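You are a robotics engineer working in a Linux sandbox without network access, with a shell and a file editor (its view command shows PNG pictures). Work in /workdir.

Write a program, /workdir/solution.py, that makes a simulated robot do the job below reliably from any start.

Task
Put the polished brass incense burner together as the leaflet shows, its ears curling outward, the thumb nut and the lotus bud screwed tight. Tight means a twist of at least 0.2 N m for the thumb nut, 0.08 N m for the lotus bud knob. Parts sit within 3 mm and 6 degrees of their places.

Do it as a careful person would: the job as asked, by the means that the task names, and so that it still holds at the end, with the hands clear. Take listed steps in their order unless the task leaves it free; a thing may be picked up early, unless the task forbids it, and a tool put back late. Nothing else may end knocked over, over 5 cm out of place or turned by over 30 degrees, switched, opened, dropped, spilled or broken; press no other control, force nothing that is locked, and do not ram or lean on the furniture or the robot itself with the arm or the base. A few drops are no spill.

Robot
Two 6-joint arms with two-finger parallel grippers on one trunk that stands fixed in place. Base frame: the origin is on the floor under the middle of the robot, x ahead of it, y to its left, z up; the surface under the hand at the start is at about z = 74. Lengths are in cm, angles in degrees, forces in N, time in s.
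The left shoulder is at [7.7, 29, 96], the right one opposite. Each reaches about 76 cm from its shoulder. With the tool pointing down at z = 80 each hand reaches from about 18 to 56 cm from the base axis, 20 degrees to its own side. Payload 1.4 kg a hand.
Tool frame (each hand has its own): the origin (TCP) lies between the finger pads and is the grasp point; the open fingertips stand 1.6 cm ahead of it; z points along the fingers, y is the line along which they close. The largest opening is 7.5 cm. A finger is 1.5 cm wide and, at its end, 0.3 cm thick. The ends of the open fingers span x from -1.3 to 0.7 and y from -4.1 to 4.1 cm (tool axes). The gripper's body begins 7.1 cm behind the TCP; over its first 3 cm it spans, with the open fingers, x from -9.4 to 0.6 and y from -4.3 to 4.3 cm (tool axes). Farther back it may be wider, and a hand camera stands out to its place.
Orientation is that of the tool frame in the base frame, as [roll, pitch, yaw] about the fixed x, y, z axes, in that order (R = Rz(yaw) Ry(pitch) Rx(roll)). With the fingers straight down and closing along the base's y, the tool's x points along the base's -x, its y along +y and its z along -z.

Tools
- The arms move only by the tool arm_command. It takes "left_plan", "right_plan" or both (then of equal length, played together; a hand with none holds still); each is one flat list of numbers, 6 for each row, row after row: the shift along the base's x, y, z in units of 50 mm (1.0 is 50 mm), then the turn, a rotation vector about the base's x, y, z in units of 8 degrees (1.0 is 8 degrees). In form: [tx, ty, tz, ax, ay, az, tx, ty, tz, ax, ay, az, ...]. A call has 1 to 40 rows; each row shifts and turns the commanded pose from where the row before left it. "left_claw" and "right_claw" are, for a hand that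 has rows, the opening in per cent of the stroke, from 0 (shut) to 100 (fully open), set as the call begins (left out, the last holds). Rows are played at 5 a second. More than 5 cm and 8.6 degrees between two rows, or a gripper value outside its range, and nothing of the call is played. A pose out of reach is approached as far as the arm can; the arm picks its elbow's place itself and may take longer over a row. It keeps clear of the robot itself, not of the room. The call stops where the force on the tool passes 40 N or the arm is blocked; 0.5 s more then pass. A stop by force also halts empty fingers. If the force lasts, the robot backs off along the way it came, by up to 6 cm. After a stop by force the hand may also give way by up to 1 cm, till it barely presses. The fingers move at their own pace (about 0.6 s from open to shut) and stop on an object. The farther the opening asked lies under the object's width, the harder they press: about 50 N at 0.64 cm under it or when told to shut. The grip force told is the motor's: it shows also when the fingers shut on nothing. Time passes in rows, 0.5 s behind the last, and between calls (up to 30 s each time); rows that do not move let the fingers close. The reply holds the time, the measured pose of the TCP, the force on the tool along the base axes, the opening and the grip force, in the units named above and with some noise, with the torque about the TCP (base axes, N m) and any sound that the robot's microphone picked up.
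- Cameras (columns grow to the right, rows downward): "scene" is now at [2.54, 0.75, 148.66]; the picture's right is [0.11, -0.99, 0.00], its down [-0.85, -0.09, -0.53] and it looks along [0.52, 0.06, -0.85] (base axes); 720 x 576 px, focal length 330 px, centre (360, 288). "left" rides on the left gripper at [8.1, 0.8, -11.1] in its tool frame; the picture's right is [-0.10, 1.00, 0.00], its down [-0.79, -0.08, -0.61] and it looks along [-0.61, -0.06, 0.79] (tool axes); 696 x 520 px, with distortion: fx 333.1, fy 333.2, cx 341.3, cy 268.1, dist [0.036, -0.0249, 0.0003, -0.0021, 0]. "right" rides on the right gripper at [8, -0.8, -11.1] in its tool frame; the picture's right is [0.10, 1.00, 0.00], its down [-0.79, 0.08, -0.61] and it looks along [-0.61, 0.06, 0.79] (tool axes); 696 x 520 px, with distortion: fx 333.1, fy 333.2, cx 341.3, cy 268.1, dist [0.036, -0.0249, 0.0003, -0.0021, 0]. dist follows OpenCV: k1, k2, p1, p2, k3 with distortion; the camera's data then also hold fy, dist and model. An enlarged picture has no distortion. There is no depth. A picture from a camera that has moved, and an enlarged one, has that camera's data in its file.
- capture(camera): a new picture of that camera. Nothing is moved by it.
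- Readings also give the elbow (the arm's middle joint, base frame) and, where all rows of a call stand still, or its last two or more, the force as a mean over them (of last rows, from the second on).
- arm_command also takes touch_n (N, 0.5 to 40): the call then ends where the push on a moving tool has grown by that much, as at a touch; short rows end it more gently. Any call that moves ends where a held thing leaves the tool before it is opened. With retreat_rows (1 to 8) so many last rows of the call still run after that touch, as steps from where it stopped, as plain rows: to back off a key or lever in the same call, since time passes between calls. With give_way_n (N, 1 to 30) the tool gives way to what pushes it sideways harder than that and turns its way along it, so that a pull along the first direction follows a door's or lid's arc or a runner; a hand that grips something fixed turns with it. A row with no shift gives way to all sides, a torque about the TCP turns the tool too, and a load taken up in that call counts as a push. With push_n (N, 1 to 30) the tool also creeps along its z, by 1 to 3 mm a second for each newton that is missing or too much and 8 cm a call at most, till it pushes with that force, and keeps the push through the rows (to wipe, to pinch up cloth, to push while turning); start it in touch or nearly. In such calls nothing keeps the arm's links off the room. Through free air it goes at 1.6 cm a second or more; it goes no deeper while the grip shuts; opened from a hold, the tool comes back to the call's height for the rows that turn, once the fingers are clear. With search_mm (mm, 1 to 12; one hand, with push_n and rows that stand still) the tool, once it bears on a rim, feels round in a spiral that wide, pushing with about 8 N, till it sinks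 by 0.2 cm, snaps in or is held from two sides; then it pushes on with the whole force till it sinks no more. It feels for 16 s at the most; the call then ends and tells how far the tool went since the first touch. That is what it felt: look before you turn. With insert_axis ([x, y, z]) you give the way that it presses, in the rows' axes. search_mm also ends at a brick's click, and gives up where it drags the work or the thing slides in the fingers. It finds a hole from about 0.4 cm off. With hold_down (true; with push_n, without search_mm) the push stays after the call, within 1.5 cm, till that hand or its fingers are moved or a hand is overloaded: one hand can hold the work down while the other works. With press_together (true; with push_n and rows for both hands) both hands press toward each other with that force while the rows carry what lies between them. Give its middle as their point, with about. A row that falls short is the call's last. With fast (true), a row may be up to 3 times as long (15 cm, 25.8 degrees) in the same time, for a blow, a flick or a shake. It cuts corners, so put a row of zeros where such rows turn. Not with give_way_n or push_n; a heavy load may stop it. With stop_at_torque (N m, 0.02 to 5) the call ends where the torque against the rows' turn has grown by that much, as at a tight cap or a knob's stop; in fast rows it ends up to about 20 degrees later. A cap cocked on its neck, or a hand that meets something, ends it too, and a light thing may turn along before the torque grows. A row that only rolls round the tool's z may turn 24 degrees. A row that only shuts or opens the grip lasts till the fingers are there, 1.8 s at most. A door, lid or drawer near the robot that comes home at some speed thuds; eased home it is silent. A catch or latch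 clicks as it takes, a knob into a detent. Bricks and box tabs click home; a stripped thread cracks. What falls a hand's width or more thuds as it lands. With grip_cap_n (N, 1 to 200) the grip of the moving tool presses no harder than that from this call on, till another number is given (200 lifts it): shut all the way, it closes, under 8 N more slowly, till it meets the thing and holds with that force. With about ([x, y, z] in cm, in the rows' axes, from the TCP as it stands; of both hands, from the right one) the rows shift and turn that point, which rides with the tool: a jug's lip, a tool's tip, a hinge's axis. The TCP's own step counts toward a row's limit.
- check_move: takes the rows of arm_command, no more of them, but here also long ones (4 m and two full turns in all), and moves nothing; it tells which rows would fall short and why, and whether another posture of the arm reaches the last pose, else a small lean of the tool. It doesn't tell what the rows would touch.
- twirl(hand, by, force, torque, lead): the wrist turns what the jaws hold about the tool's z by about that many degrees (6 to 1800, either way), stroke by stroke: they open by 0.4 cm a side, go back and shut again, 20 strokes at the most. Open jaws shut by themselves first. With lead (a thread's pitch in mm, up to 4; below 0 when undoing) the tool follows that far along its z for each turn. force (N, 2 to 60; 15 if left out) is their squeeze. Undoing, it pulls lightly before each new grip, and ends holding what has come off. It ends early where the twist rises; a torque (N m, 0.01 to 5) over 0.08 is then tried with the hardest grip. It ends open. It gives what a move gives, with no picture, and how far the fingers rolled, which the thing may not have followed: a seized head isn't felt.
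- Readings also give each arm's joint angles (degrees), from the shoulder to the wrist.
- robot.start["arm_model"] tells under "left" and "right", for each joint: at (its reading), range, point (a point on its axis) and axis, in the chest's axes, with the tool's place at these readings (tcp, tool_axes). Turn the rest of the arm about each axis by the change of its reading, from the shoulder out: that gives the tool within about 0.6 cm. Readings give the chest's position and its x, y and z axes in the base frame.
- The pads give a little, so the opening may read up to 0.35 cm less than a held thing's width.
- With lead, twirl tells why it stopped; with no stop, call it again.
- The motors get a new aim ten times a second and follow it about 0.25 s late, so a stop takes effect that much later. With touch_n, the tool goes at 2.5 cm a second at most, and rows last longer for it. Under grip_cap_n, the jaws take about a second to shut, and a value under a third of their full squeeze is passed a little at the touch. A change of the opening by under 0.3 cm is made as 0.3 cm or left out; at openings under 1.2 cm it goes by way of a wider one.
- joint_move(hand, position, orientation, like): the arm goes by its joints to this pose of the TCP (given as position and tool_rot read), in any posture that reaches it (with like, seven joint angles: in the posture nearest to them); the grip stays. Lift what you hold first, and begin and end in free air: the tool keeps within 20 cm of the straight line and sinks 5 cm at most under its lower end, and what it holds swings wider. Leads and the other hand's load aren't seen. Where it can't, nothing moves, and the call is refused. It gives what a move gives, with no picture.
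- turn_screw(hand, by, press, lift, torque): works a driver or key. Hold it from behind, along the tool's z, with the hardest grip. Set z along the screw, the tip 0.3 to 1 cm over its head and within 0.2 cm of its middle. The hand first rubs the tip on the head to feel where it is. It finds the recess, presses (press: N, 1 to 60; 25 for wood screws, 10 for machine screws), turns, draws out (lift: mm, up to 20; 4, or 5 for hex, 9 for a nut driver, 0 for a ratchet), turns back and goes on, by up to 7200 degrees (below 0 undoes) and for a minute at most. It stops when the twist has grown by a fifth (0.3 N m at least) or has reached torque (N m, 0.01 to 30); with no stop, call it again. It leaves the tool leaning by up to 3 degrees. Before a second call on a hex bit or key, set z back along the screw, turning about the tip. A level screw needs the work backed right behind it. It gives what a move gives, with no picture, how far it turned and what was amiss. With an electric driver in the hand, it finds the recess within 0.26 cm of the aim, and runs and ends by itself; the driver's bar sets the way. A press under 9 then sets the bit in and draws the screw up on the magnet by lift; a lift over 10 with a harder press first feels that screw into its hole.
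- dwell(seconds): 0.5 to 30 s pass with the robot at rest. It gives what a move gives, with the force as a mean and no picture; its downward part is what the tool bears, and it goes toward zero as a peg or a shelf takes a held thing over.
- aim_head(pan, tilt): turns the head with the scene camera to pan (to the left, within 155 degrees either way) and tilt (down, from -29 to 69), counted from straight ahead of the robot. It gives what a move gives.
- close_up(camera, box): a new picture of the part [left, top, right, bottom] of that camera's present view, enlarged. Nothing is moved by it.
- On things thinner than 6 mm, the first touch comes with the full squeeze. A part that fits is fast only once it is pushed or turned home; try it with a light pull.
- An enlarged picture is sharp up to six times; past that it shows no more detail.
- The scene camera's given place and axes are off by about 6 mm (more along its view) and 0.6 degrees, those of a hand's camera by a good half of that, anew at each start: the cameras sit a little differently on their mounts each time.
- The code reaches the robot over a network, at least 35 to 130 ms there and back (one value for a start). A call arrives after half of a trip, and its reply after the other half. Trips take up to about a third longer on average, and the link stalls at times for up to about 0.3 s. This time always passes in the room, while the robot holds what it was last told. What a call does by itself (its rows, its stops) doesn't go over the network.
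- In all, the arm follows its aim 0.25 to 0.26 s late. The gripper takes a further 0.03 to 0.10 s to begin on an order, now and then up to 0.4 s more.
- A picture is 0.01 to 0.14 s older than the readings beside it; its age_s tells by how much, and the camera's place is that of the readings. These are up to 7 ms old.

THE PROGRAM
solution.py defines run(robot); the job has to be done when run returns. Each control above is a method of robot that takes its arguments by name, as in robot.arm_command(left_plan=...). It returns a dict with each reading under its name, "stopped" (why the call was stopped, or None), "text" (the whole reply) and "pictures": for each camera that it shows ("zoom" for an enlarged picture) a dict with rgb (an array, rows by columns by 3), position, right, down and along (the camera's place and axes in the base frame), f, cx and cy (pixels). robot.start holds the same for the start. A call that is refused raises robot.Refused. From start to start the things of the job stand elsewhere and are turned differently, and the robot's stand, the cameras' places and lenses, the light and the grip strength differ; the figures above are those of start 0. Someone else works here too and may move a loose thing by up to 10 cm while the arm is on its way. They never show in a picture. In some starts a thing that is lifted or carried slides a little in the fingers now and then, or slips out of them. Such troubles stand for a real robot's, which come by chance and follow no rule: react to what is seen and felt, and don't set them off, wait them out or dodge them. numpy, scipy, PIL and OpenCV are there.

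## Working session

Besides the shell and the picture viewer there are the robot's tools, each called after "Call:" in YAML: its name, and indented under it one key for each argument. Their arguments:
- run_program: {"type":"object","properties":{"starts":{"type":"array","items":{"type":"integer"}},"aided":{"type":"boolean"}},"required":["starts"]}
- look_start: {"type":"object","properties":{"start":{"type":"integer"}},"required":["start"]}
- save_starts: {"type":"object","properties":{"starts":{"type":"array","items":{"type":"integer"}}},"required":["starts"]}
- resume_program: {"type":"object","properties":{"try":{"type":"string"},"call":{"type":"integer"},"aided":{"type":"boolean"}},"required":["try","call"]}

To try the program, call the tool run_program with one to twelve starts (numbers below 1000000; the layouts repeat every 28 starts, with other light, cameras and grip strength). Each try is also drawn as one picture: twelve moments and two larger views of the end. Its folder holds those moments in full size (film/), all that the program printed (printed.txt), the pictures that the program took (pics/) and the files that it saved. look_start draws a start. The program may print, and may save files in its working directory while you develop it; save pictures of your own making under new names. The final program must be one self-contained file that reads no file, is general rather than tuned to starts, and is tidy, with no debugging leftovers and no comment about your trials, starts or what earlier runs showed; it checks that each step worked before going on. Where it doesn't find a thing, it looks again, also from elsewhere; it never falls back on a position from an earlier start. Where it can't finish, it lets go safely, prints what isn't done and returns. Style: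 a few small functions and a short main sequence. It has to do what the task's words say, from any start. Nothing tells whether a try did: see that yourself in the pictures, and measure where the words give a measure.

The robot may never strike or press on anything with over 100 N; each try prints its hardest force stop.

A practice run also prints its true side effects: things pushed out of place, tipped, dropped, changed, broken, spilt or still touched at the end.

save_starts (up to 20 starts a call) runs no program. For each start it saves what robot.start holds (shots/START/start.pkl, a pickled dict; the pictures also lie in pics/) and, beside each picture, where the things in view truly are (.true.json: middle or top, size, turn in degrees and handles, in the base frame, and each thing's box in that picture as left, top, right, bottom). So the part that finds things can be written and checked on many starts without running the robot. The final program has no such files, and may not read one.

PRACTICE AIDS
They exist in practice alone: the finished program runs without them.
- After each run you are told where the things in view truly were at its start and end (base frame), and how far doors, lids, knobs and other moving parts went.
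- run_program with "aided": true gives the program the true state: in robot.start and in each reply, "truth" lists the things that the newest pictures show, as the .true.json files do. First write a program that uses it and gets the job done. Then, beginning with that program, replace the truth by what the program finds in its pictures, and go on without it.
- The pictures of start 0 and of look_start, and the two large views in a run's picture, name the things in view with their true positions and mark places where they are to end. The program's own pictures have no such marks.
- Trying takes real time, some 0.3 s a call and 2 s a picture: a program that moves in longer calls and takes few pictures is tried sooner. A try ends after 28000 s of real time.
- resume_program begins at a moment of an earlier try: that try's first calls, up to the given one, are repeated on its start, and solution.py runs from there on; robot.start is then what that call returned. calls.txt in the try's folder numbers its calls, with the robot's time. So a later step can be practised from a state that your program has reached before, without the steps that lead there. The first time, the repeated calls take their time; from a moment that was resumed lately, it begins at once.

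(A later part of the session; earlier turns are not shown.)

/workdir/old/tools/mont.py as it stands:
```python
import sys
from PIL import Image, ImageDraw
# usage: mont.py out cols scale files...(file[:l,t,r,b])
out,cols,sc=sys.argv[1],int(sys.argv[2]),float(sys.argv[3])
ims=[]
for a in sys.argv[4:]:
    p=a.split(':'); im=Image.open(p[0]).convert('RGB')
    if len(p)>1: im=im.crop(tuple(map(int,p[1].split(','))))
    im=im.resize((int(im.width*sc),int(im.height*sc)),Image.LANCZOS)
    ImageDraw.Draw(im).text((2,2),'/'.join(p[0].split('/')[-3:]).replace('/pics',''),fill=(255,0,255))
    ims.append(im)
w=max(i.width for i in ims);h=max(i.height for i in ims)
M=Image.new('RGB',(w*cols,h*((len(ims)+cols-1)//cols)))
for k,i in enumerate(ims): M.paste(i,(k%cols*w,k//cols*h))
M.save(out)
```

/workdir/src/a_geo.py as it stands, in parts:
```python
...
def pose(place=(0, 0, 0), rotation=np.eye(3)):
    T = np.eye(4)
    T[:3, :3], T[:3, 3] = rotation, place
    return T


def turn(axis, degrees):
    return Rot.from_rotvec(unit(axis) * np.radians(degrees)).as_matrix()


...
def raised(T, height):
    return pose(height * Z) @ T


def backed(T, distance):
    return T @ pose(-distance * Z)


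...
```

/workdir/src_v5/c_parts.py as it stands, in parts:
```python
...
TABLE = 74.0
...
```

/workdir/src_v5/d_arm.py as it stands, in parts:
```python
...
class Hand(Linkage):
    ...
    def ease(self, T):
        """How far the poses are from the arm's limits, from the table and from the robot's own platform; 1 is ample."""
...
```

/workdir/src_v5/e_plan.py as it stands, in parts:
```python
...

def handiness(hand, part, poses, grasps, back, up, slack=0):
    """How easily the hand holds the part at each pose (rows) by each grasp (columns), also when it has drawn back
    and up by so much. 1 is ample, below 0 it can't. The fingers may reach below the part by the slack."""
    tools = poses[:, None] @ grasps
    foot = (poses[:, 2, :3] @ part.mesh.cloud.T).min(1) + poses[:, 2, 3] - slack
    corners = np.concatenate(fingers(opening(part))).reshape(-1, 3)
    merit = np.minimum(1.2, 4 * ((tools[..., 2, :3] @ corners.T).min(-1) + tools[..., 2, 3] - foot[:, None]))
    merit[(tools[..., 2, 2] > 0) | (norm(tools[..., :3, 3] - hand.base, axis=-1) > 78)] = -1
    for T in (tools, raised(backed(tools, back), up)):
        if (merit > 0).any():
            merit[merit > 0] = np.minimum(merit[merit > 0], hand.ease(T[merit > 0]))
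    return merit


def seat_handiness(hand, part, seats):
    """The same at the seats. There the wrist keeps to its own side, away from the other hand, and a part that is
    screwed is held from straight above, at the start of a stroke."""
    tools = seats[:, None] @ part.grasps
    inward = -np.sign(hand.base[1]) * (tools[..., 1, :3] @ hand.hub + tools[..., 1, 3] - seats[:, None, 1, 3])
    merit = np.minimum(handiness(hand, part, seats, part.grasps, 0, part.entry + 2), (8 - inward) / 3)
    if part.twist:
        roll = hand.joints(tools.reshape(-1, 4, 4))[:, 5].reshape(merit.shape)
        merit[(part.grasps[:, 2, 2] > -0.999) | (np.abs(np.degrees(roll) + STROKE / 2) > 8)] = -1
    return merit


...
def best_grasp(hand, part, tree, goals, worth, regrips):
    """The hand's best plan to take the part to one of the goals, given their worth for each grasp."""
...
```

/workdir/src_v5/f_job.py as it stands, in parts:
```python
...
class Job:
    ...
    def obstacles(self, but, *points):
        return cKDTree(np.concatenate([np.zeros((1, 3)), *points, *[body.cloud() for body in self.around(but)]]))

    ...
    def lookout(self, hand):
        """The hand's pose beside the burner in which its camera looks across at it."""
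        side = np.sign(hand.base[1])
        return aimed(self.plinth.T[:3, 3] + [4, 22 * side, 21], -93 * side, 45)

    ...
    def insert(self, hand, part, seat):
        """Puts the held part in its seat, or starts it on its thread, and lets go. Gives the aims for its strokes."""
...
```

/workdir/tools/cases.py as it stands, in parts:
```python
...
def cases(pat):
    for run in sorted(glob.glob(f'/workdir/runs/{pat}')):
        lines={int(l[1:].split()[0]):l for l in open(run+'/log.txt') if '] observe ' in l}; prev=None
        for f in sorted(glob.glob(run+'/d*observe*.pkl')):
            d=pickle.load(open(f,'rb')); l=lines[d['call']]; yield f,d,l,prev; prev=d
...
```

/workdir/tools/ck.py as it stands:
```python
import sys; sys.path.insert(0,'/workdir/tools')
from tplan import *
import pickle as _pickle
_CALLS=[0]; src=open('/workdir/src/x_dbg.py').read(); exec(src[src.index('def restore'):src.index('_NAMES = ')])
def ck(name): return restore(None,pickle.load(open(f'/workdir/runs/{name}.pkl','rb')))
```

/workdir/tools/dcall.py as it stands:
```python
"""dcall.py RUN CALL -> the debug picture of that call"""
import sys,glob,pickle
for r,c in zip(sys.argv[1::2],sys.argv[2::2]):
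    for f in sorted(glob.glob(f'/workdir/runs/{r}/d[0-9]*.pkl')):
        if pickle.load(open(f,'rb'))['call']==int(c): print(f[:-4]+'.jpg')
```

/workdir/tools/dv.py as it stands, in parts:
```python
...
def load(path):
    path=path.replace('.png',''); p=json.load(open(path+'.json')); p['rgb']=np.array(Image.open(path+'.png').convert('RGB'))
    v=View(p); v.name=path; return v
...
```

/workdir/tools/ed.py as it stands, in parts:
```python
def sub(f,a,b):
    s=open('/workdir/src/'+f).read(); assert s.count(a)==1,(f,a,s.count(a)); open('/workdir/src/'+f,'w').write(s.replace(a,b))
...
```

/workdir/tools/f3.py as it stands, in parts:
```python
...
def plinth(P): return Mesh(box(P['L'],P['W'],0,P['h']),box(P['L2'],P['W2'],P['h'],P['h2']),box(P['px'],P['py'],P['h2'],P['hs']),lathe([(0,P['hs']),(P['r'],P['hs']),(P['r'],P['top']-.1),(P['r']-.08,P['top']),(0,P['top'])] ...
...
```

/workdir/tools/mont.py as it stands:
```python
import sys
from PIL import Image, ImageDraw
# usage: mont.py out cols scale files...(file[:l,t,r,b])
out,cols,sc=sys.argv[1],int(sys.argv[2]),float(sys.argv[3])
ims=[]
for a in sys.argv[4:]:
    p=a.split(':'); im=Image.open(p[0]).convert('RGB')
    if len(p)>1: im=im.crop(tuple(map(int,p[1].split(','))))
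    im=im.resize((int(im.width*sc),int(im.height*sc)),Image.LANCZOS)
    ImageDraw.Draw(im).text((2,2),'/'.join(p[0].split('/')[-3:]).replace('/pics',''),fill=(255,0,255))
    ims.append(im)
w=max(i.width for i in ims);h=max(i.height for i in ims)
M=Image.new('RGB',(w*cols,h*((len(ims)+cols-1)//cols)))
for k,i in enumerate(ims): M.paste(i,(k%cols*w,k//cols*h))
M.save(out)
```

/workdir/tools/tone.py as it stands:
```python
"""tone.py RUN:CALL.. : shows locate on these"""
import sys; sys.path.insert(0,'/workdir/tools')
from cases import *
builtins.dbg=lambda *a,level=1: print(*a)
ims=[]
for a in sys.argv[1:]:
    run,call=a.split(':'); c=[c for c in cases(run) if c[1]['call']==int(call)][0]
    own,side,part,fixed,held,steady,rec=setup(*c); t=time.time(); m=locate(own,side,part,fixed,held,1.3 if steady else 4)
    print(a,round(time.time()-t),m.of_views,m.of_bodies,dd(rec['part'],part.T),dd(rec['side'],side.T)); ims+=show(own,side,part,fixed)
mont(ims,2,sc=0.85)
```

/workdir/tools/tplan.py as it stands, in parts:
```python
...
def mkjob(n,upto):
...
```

```bash
cd /workdir; export OMP_NUM_THREADS=1
cat > /tmp/p.py <<'E'
import sys; sys.path.insert(0,'/workdir/tools')
from ed import *
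sub('e_plan.py','''def handiness(hand, part, poses, grasps, back, up, slack=0):
    """How easily the hand holds the part at each pose (rows) by each grasp (columns), also when it has drawn back
    and up by so much. 1 is ample, below 0 it can't. The fingers may reach below the part by the slack."""''','''def handiness(hand, part, poses, grasps, back, up, slack=0):
    """How easily the hand holds the part at each pose (rows) by each grasp (columns), and draws back or goes up from there
    by so much. 1 is ample, below 0 it can't. The fingers may reach below the part by the slack."""''')
sub('e_plan.py',"for T in (tools, raised(backed(tools, back), up)):","for T in (tools, backed(tools, back), *[raised(tools, up)] * (up > 0)):")
sub('e_plan.py',"part.grasps, 0, part.entry + 2)","part.grasps, 3, part.entry + 2)")
E
python3 /tmp/p.py; cat > /tmp/e4.py <<'E'
import sys; sys.path.insert(0,'/workdir/tools')
import tplan, dv
from tplan import *
builtins.dbg=lambda *a,level=1: None
for x in map(float,sys.argv[1].split(',')):
 for y in (-8,-5,-2):
  out=[]
  for yaw in (104,116,128,140):
    tplan.WORK=dv.WORK=W=pose([x,y,TABLE],turn(Z,yaw)); s=''
    for n in (0,7):
      job=mkjob(n,4); tree=None; ms=[]
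      for p in job.parts[4:6]:
        seats=job.seats(p); tree=job.obstacles(p)
        ms.append(max(best_grasp(h,p,tree,seats,seat_handiness(h,p,seats),0).merit for h in job.hands))
      s+=' %4.1f %4.1f'%tuple(sorted(ms))
    if yaw==116:
      job=mkjob(0,7); extra=[round(float(seat_handiness(job.hands[1],job.parts[k],job.seats(job.parts[k])).max()),1) for k in (3,7)]+[round(float(handiness(job.hands[0],job.plinth,W[None],job.plinth.grasps,3,0).max()),1)]
    out.append(s)
  print(x,y,' |'.join(out),extra,flush=True)
E
python3 /tmp/e4.py 26,28 > /tmp/a1 & python3 /tmp/e4.py 30,32 > /tmp/a2; wait; cat /tmp/a1 /tmp/a2
```

```text
Traceback (most recent call last):
  File "/tmp/e4.py", line 17, in <module>
    job=mkjob(0,7); extra=[round(float(seat_handiness(job.hands[1],job.parts[k],job.seats(job.parts[k])).max()),1) for k in (3,7)]+[round(float(handiness(job.hands[0],job.plinth,W[None],job.plinth.grasps,3,0).max()),1)]
                                       ~~~~~~~~~~~~~~^^^^^^^^^^^^^^^^^^^^^^^^^^^^^^^^^^^^^^^^^^^^^^^^^^^
  File "/workdir/src/e_plan.py", line 31, in seat_handiness
    tools = seats[:, None] @ part.grasps
            ~~~~~~~~~~~~~~~^~~~~~~~~~~~~
ValueError: matmul: Input operand 1 has a mismatch in its core dimension 0, with gufunc signature (n?,k),(k,m?)->(n?,m?) (size 4 is different from 1)
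Traceback (most recent call last):
  File "/tmp/e4.py", line 17, in <module>
    job=mkjob(0,7); extra=[round(float(seat_handiness(job.hands[1],job.parts[k],job.seats(job.parts[k])).max()),1) for k in (3,7)]+[round(float(handiness(job.hands[0],job.plinth,W[None],job.plinth.grasps,3,0).max()),1)]
                                       ~~~~~~~~~~~~~~^^^^^^^^^^^^^^^^^^^^^^^^^^^^^^^^^^^^^^^^^^^^^^^^^^^
  File "/workdir/src/e_plan.py", line 31, in seat_handiness
    tools = seats[:, None] @ part.grasps
            ~~~~~~~~~~~~~~~^~~~~~~~~~~~~
ValueError: matmul: Input operand 1 has a mismatch in its core dimension 0, with gufunc signature (n?,k),(k,m?)->(n?,m?) (size 4 is different from 1)
```

```bash
cd /workdir; export OMP_NUM_THREADS=1; sed -i 's/job=mkjob(0,7); extra=/job=mkjob(0,7); job.built=job.built[:3]; extra=/' /tmp/e4.py; python3 /tmp/e4.py 26,28 > /tmp/a1 & python3 /tmp/e4.py 30,32 > /tmp/a2; wait; cat /tmp/a1 /tmp/a2
```

```text
26.0 -8  -1.0  0.5 -1.0  0.5 |  0.6  0.7  0.6  0.7 |  0.5  1.2  0.4  1.2 |  0.5  1.2 -1.0  1.2 [1.2, 1.2, 1.2]
26.0 -5  -1.0 -1.0 -1.0  0.0 |  0.2  0.8  0.1  0.8 |  0.5  1.2 -1.0  1.2 |  0.5  1.2 -1.0  1.2 [1.2, 1.2, 1.2]
26.0 -2  -1.0 -1.0 -1.0  0.2 |  0.2  0.9 -1.0  0.9 |  0.5  1.2 -1.0  1.2 |  0.5  1.2 -1.0  1.2 [1.2, 1.1, 1.2]
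28.0 -8   0.1  0.7  0.4  0.8 |  0.8  1.1  0.8  1.2 |  0.5  1.2  0.6  1.2 |  0.5  1.2 -1.0  1.2 [1.2, 1.2, 1.2]
28.0 -5   0.1  0.2  0.3  0.5 |  0.3  1.1  0.3  1.2 |  0.5  1.2  0.1  1.2 |  0.5  1.2 -1.0  1.2 [1.2, 1.1, 1.2]
28.0 -2  -1.0  0.4 -1.0  0.5 |  0.2  1.1 -1.0  1.2 |  0.5  1.2 -1.0  1.2 |  0.5  1.2 -1.0  1.2 [1.2, 1.1, 1.2]
30.0 -8   0.6  1.0  0.6  1.0 |  0.9  1.2  0.9  1.2 |  0.5  1.2  0.9  1.2 |  0.5  1.2 -1.0  1.2 [1.2, 1.2, 1.2]
30.0 -5   0.4  0.7  0.7  0.7 |  0.5  1.2  0.3  1.2 |  0.5  1.2  0.4  1.2 |  0.5  1.2 -1.0  1.2 [1.2, 1.1, 1.2]
30.0 -2  -1.0  0.9  0.3  0.9 |  0.2  1.2  0.0  1.2 |  0.5  1.2 -1.0  1.2 |  0.5  1.2 -1.0  1.2 [1.2, 0.9, 1.2]
32.0 -8   1.1  1.2  1.1  1.2 |  1.1  1.2  1.2  1.2 |  0.8  1.2  1.1  1.2 |  0.5  1.2 -1.0  1.2 [1.2, 1.1, 1.2]
32.0 -5   0.7  1.1  0.9  1.2 |  0.5  1.2  0.7  1.2 |  0.6  1.2  0.6  1.2 |  0.5  1.2  0.0  1.2 [1.2, 1.0, 1.2]
32.0 -2   0.4  1.1  0.7  1.2 |  0.2  1.2  0.0  1.2 |  0.5  1.2  0.3  1.2 |  0.5  1.2  0.1  1.2 [1.2, 0.9, 1.2]
```

```bash
cd /workdir; export OMP_NUM_THREADS=1; cat > /tmp/e4.py <<'E'
import sys; sys.path.insert(0,'/workdir/tools')
import tplan, dv
from tplan import *
builtins.dbg=lambda *a,level=1: None
def merit(job,p): 
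    seats=job.seats(p); tree=job.obstacles(p); return max(best_grasp(h,p,tree,seats,seat_handiness(h,p,seats),0).merit for h in job.hands)
for x in map(float,sys.argv[1].split(',')):
 for y in (-7,-9,-11):
  out=[]
  for yaw in (110,116,122):
    tplan.WORK=dv.WORK=W=pose([x,y,TABLE],turn(Z,yaw)); s=''
    for n in (0,7):
      job=mkjob(n,4); s+=' %4.1f %4.1f'%tuple(sorted(merit(job,p) for p in job.parts[4:6]))
    if yaw==116:
      extra=[]
      for k in (0,1,2,3,6):
        ms=[]
        for n in (0,6,10):
          job=mkjob(n,k); ms.append(merit(job,job.parts[k]))
        extra.append(np.round(ms,1).tolist())
      extra.append([round(float(h.ease(job.lookout(h)[None])[0]),1) for h in job.hands])
    out.append(s)
  print(x,y,' |'.join(out),extra,flush=True)
E
python3 /tmp/e4.py 27 > /tmp/a1 & python3 /tmp/e4.py 29 > /tmp/a2; wait; cat /tmp/a1 /tmp/a2; python3 - <<'E'
import json,glob
for n in range(14):
    t=json.load(open(glob.glob(f'/workdir/shots/{n}/pics/*scene.true.json')[0])); t=t if isinstance(t,list) else t.get('things',t)
    print(n,[(x['name'].split()[-1][:5] if 'board' not in x['name'] else x['name'][:3],[round(v) for v in (x.get('centre') or x.get('middle') or x.get('top'))[:2]]) for x in t if any(k in x['name'] for k in ('lid','bud','square','nut'))],end='; ')
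E
```

```text
27.0 -7   0.4  0.4  0.4  0.5 |  0.5  0.9  0.5  1.0 |  0.4  1.2  0.3  1.2 [[1.2, 1.0, 1.1], [1.2, 1.2, 1.2], [1.2, 1.2, 1.2], [0.7, 0.7, 0.7], [1.2, 1.2, 1.2], [2.6, -0.1]]
27.0 -9   0.4  0.8  0.5  0.8 |  0.8  0.9  0.8  0.9 |  0.7  1.1  0.7  1.2 [[1.2, 1.0, 1.1], [1.2, 1.2, 1.2], [1.2, 1.2, 1.2], [0.7, 0.7, 0.7], [1.2, 1.2, 1.2], [2.6, -0.5]]
27.0 -11   0.4  1.1  0.5  1.1 |  0.8  1.2  0.8  1.2 |  0.6  1.1  1.0  1.2 [[1.2, 1.0, 1.1], [1.2, 1.2, 1.2], [1.2, 1.2, 1.2], [0.7, 0.7, 0.7], [1.2, 1.2, 1.2], [2.7, -0.9]]
29.0 -7   0.5  0.9  0.6  0.9 |  0.8  1.1  0.8  1.2 |  0.7  1.2  0.7  1.2 [[1.2, 1.2, 1.2], [1.2, 1.2, 1.2], [1.2, 1.2, 1.2], [0.7, 0.7, 0.7], [1.2, 1.2, 1.2], [2.7, 0.1]]
29.0 -9   0.9  0.9  0.9  1.1 |  1.1  1.1  1.1  1.2 |  1.0  1.2  1.0  1.2 [[1.2, 1.2, 1.2], [1.2, 1.2, 1.2], [1.2, 1.2, 1.2], [0.7, 0.7, 0.7], [1.2, 1.2, 1.2], [3.1, -0.3]]
29.0 -11   0.9  1.2  0.9  1.2 |  1.1  1.2  1.2  1.2 |  1.0  1.2  1.2  1.2 [[1.2, 1.2, 1.2], [1.2, 1.2, 1.2], [1.2, 1.2, 1.2], [0.7, 0.7, 0.7], [1.2, 1.2, 1.2], [3.2, -0.7]]
0 [('lid', [42, -11]), ('nut', [50, -22]), ('knob', [59, -32]), ('squ', [51, -15])]; 1 [('lid', [45, -4]), ('nut', [50, -18]), ('knob', [42, -14]), ('squ', [51, -10])]; 2 [('lid', [47, -11]), ('nut', [46, -32]), ('knob', [45, -20]), ('squ', [51, -15])]; 3 [('lid', [47, -1]), ('nut', [50, -14]), ('knob', [42, -10]), ('squ', [51, -5])]; 4 [('lid', [46, -8]), ('nut', [51, -18]), ('knob', [42, -19]), ('squ', [52, -10])]; 5 [('lid', [43, -9]), ('nut', [53, -20]), ('knob', [45, -20]), ('squ', [51, -15])]; 6 [('lid', [43, -23]), ('nut', [50, -32]), ('knob', [46, -35]), ('squ', [51, -25])]; 7 [('lid', [49, -7]), ('nut', [54, -18]), ('knob', [48, -16])]; 8 [('lid', [42, -15]), ('nut', [46, -28]), ('knob', [52, -21]), ('squ', [51, -20])]; 9 [('lid', [42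, -12]), ('nut', [51, -21]), ('knob', [53, -14]), ('squ', [51, -15])]; 10 [('lid', [40, -6]), ('nut', [52, -20]), ('knob', [45, -20]), ('squ', [51, -10])]; 11 [('lid', [47, -16]), ('nut', [52, -30]), ('knob', [44, -24]), ('squ', [51, -20])]; 12 [('lid', [49, -4]), ('nut', [50, -14]), ('knob', [42, -16]), ('squ', [51, -9])]; 13 [('lid', [49, -5]), ('nut', [52, -16]), ('knob', [44, -18]), ('squ', [51, -10])]; 
```

```bash
cd /workdir; cat > tools/ins.py <<'E'
"""ins.py RUN [name regex]: the course of each insertion"""
import sys,glob,re
N=r'(-?\d+\.?\d*)'
for d in sorted(glob.glob(f'/workdir/runs/{sys.argv[1]}_start*')):
    out=[];on=False
    for l in open(d+'/log.txt'):
        v=re.findall(N,l.split('[',2)[-1]) if l.count('[')>1 else []
        if ' plan ' in l: name=re.search(r'plan (\w+ ?[a-z]*)',l)[1].split()[-1]+(re.search(r' (left|right) ',l) or ['',' '])[1][0].upper(); on=False
        if ' miss ' in l:
            if not on: out.append(name+':')
            on=True; out[-1]+=' m'
        if not on: continue
        if ' sink ' in l: out[-1]+=' '+v[2][:4]
        if ' rub ' in l: out[-1]+=f' R'
        if ' seated ' in l: out[-1]+=f' ({v[0]},{v[1]},{v[2]})'
        if 'AGAIN' in l: out[-1]+=' A'
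        if 'TROUBLE' in l: out[-1]+=' T'; on=False
    print(d.split('_')[-1],' | '.join(o for o in out if re.search(sys.argv[2] if len(sys.argv)>2 else '',o.split(':')[0])))
E
python3 tools/ins.py 028 'ear|stem|bowl|lid' | cut -c1-700
```

```text
start0 
start1 stemL: m 7.03 5.99 5.03 4.05 3.06 2.31 1.47 0.52 0.06 (0.07,-0.02,0.03) | bowlL: m 3.07 2. 0.89 -0.0 (0.04,-0.,-0.11) | earR: m 1.75 R 0.84 0.26 0.05 (-0.12,-0.34,-0.04) | earL: m 1.52 1.02 0.47 0.05 (-0.13,0.02,-0.1) | lidR: m 0.34 0.03 (0.12,0.06,-0.05)
start4 stemL: m 6.89 5.71 4.72 3.66 2.64 1.54 0.56 -0.0 (0.09,-0.,-0.01)
start5 stemL: m 7. 6.03 5.05 4.2 3.16 2.47 1.75 0.84 0.02 (0.04,-0.02,-0.) | bowlL: m m 3.02 1.81 0.83 -0.0 (0.04,-0.18,0.03) | earL: m 1.54 0.9 0.31 -0.0 (-0.25,0.04,-0.06) | earR: m 1.74 R 0.68 0.07 (-0.15,-0.5,0.04) | lidR: m 0.3 0.01 (0.09,0.12,-0.04)
start6 stemL: m 7.14 6.04 5.05 3.98 3.13 2.37 1.58 0.77 0.07 (0.04,-0.05,0.03) | bowlL: m m 2.91 1.71 0.76 -0.0 (0.12,-0.02,-0.11) | earR: m m 1.59 0.88 0.16 -0.0 (-0.02,0.01,-0.18) | earR: m 1.37 0.82 0.3 0.01 (-0.26,-0.45,-0.03) | lidR: m 0.3 -0.0 (0.1,0.06,-0.04)
start7 stemL: m m 7.01 5.96 4.79 3.7 2.59 1.54 0.41 -0.0 (0.02,0.,-0.01) | bowlL: m m 3.23 2.16 1.62 0.63 -0.1 (0.1,-0.01,-0.04) | earR: m 1.38 0.69 0.05 (-0.22,-0.36,-0.05) | earL: m m 1.51 1.02 0.53 -0.0 (-0.09,0.05,-0.12) | lidR: m 0.3 -0.0 (0.06,-0.04,0.17)
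start8 stemL: m 6.78 5.75 4.87 3.92 2.9 1.82 0.8 -0.0 (0.07,-0.05,-0.04) | bowlL: m 3.15 2.08 1.03 0.09 (0.05,-0.04,0.13) | earL: m 1.6 1.05 0.54 0.13 -0.1 (0.,0.,-0.18) A T | earR: m 1.89 R 1.75 R 1.71 R 0.75 0.1 (-0.3,-0.53,0.01) A m 1.39 0.83 0.31 0.02 (-0.24,-0.43,-0.05) | lidR: m 0.14 0.02 (0.02,0.03,-0.04)
start9 stemL: m 6.93 5.7 4.63 3.49 2.42 1.26 0.17 -0.1 (0.09,-0.05,-0.01) | bowlL: m 3.26 2.17 1.56 1.5 R 1.51 R 1.55 R 1.56 R 1.56 (0.06,-0.26,1.64) A m 3.02 1.95 1.56 R 1.52 R 1.54 R 1.53 R 1.56 (-0.,-0.07,1.64) A m 2.99 1.97 1.49 R 1.45 R 1.46 R 1.43 R 1.45 (0.06,-0.26,1.65) A m 3.04 1.94 1.53 R 1.48 R 1.5 R 1.49 R 1.5 (0.05,-0.28,1.64) A T | bowlL: m 3.12 1.93 0.75 -0.1 (0.07,-0.19,0.01) | earR: m 1.39 0.76 0.12 0.01 (-0.14,-0.18,-0.04) | earL: m 1.57 1.19 0.68 0.12 -0.1 (0.01,0.06,-0.21) A T
```

```bash
cd /workdir; grep -v '^      \.' runs/028_start9/log.txt | sed -n '/grip bowl/,/AGAIN/p' | head -22 | cut -c1-170; for s in 1 5 6 7 8 9; do grep -B1 -E 'CHECKPOINT (first|second|bowl)' runs/028_start$s/log.txt | grep confirm | sed -E 's/.*confirm//' | tr '\n' ' '; echo; done
```

```text
[113 403s] grip bowl 0.34 51.3 [-0.17  0.03 -0.18 -0.08  0.43  0.03]
[114 407s] lift 0.34 [0.03 1.18 0.03 0.49 0.49 0.27]
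[119 426s] observe [0.72 0.85] [0.75 0.85] jump [-0.03 -0.73 -0.51  2.04  1.15 -1.27] slid [-0.37  0.29 -0.16 -3.68 -1.01 -4.06]
[123 444s] observe [0.67 0.8 ] [0.67 0.81] jump [ 0.04  0.21  0.14 -0.19  0.15  0.05] slid [ 0.01  0.01  0.01 -0.16  0.1  -0.17]
[123 444s]    miss [ 0.03 -0.23 -0.06] [-0.09 -0.31 -0.35]
[125 452s]    sink 3.1 [ 0.11 -0.14  3.26 -0.26 -0.18 -0.05] 0.34
[126 455s]    sink 2.06 [ 0.06 -0.04  2.17 -0.14 -0.02 -0.05] 0.34
[127 459s]    sink 0.97 [ 0.04 -0.21  1.56 -0.47 -0.27  0.12] 0.34
[128 463s]    sink 0.36 [ 0.05 -0.25  1.5  -0.8  -0.4   0.27] 0.34
[129 472s]    rub [ 0.07 -0.23  1.57 -0.47 -0.27  0.12]
[130 476s]    sink 0.37 [ 0.1  -0.25  1.51 -0.94 -0.42  0.15] 0.34
[131 485s]    rub [ 0.09 -0.27  1.61 -0.52 -0.36 -0.08]
[132 489s]    sink 0.41 [ 0.09 -0.29  1.55 -0.73 -0.46  0.2 ] 0.34
[133 497s]    rub [ 0.1  -0.2   1.62 -0.54 -0.22 -0.  ]
[134 502s]    sink 0.42 [ 0.14 -0.22  1.56 -0.66 -0.38  0.2 ] 0.34
[135 511s]    rub [ 0.1  -0.18  1.64 -0.48 -0.14 -0.  ]
[136 516s]    sink 0.44 [ 0.13 -0.22  1.56 -0.74 -0.32  0.07] 0.32
[138 534s] observe [0.64 0.79] [0.68 0.8 ] jump [-0.09 -0.03  0.04  0.12  0.26 -0.97] slid [ 0.    0.01 -0.05 -0.16 -0.13  0.41]
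[138 534s]    seated [ 0.06 -0.26  1.64 -0.51 -0.33 -1.25] 
[138 534s] AGAIN the bowl doesn't go in
[224 889s] grip bowl 0.36 50.8 [-0.13  0.2  -0.01  0.3   0.09  0.2 ]
[225 893s] lift 0.36 [ 0.02  0.71  0.81 -0.19 -0.92 -0.02]
 [ 0.05 -0.   -0.25  0.46  0.88 -0.51]   [-0.15 -0.25 -0.04  0.66  1.94 -1.07]   [-0.09 -0.03 -0.15 -1.84  0.43  0.09]  
 [ 0.01 -0.18 -0.03  0.65  0.77 -0.64]   [-0.26  0.06 -0.07 -0.36 -2.81 -1.15]   [-0.14 -0.35  0.02  0.51  2.21 -0.89]  
 [ 0.11 -0.05 -0.12  0.48  0.37 -0.34]   [-0.02  0.01 -0.17 -1.06 -1.65 -0.07]   [-0.25 -0.44  0.07  1.42  2.3  -1.56]  
 [ 0.1  -0.15 -0.1   0.58  0.56 -0.98]   [-0.14 -0.26 -0.08 -0.51  2.4  -0.86]   [-0.04 -0.05 -0.19 -1.91 -0.38 -0.6 ]  
 [ 0.13 -0.13 -0.11  0.55  0.33 -0.58]   [-0.05 -0.02 -0.13 -1.97 -0.48 -0.62]   [-0.24 -0.4   0.01  0.52  3.15 -1.46]  
 [ 0.04 -0.13 -0.06  0.87  0.3  -0.5 ]   [-0.13 -0.19 -0.07  0.53  2.38 -0.48]  
```

```bash
cd /workdir; python3 tools/mont.py v/a.png 1 1.0 $(python3 tools/dcall.py 028_start6 313) $(python3 tools/dcall.py 028_start8 331)
```

```text
(no output)
```

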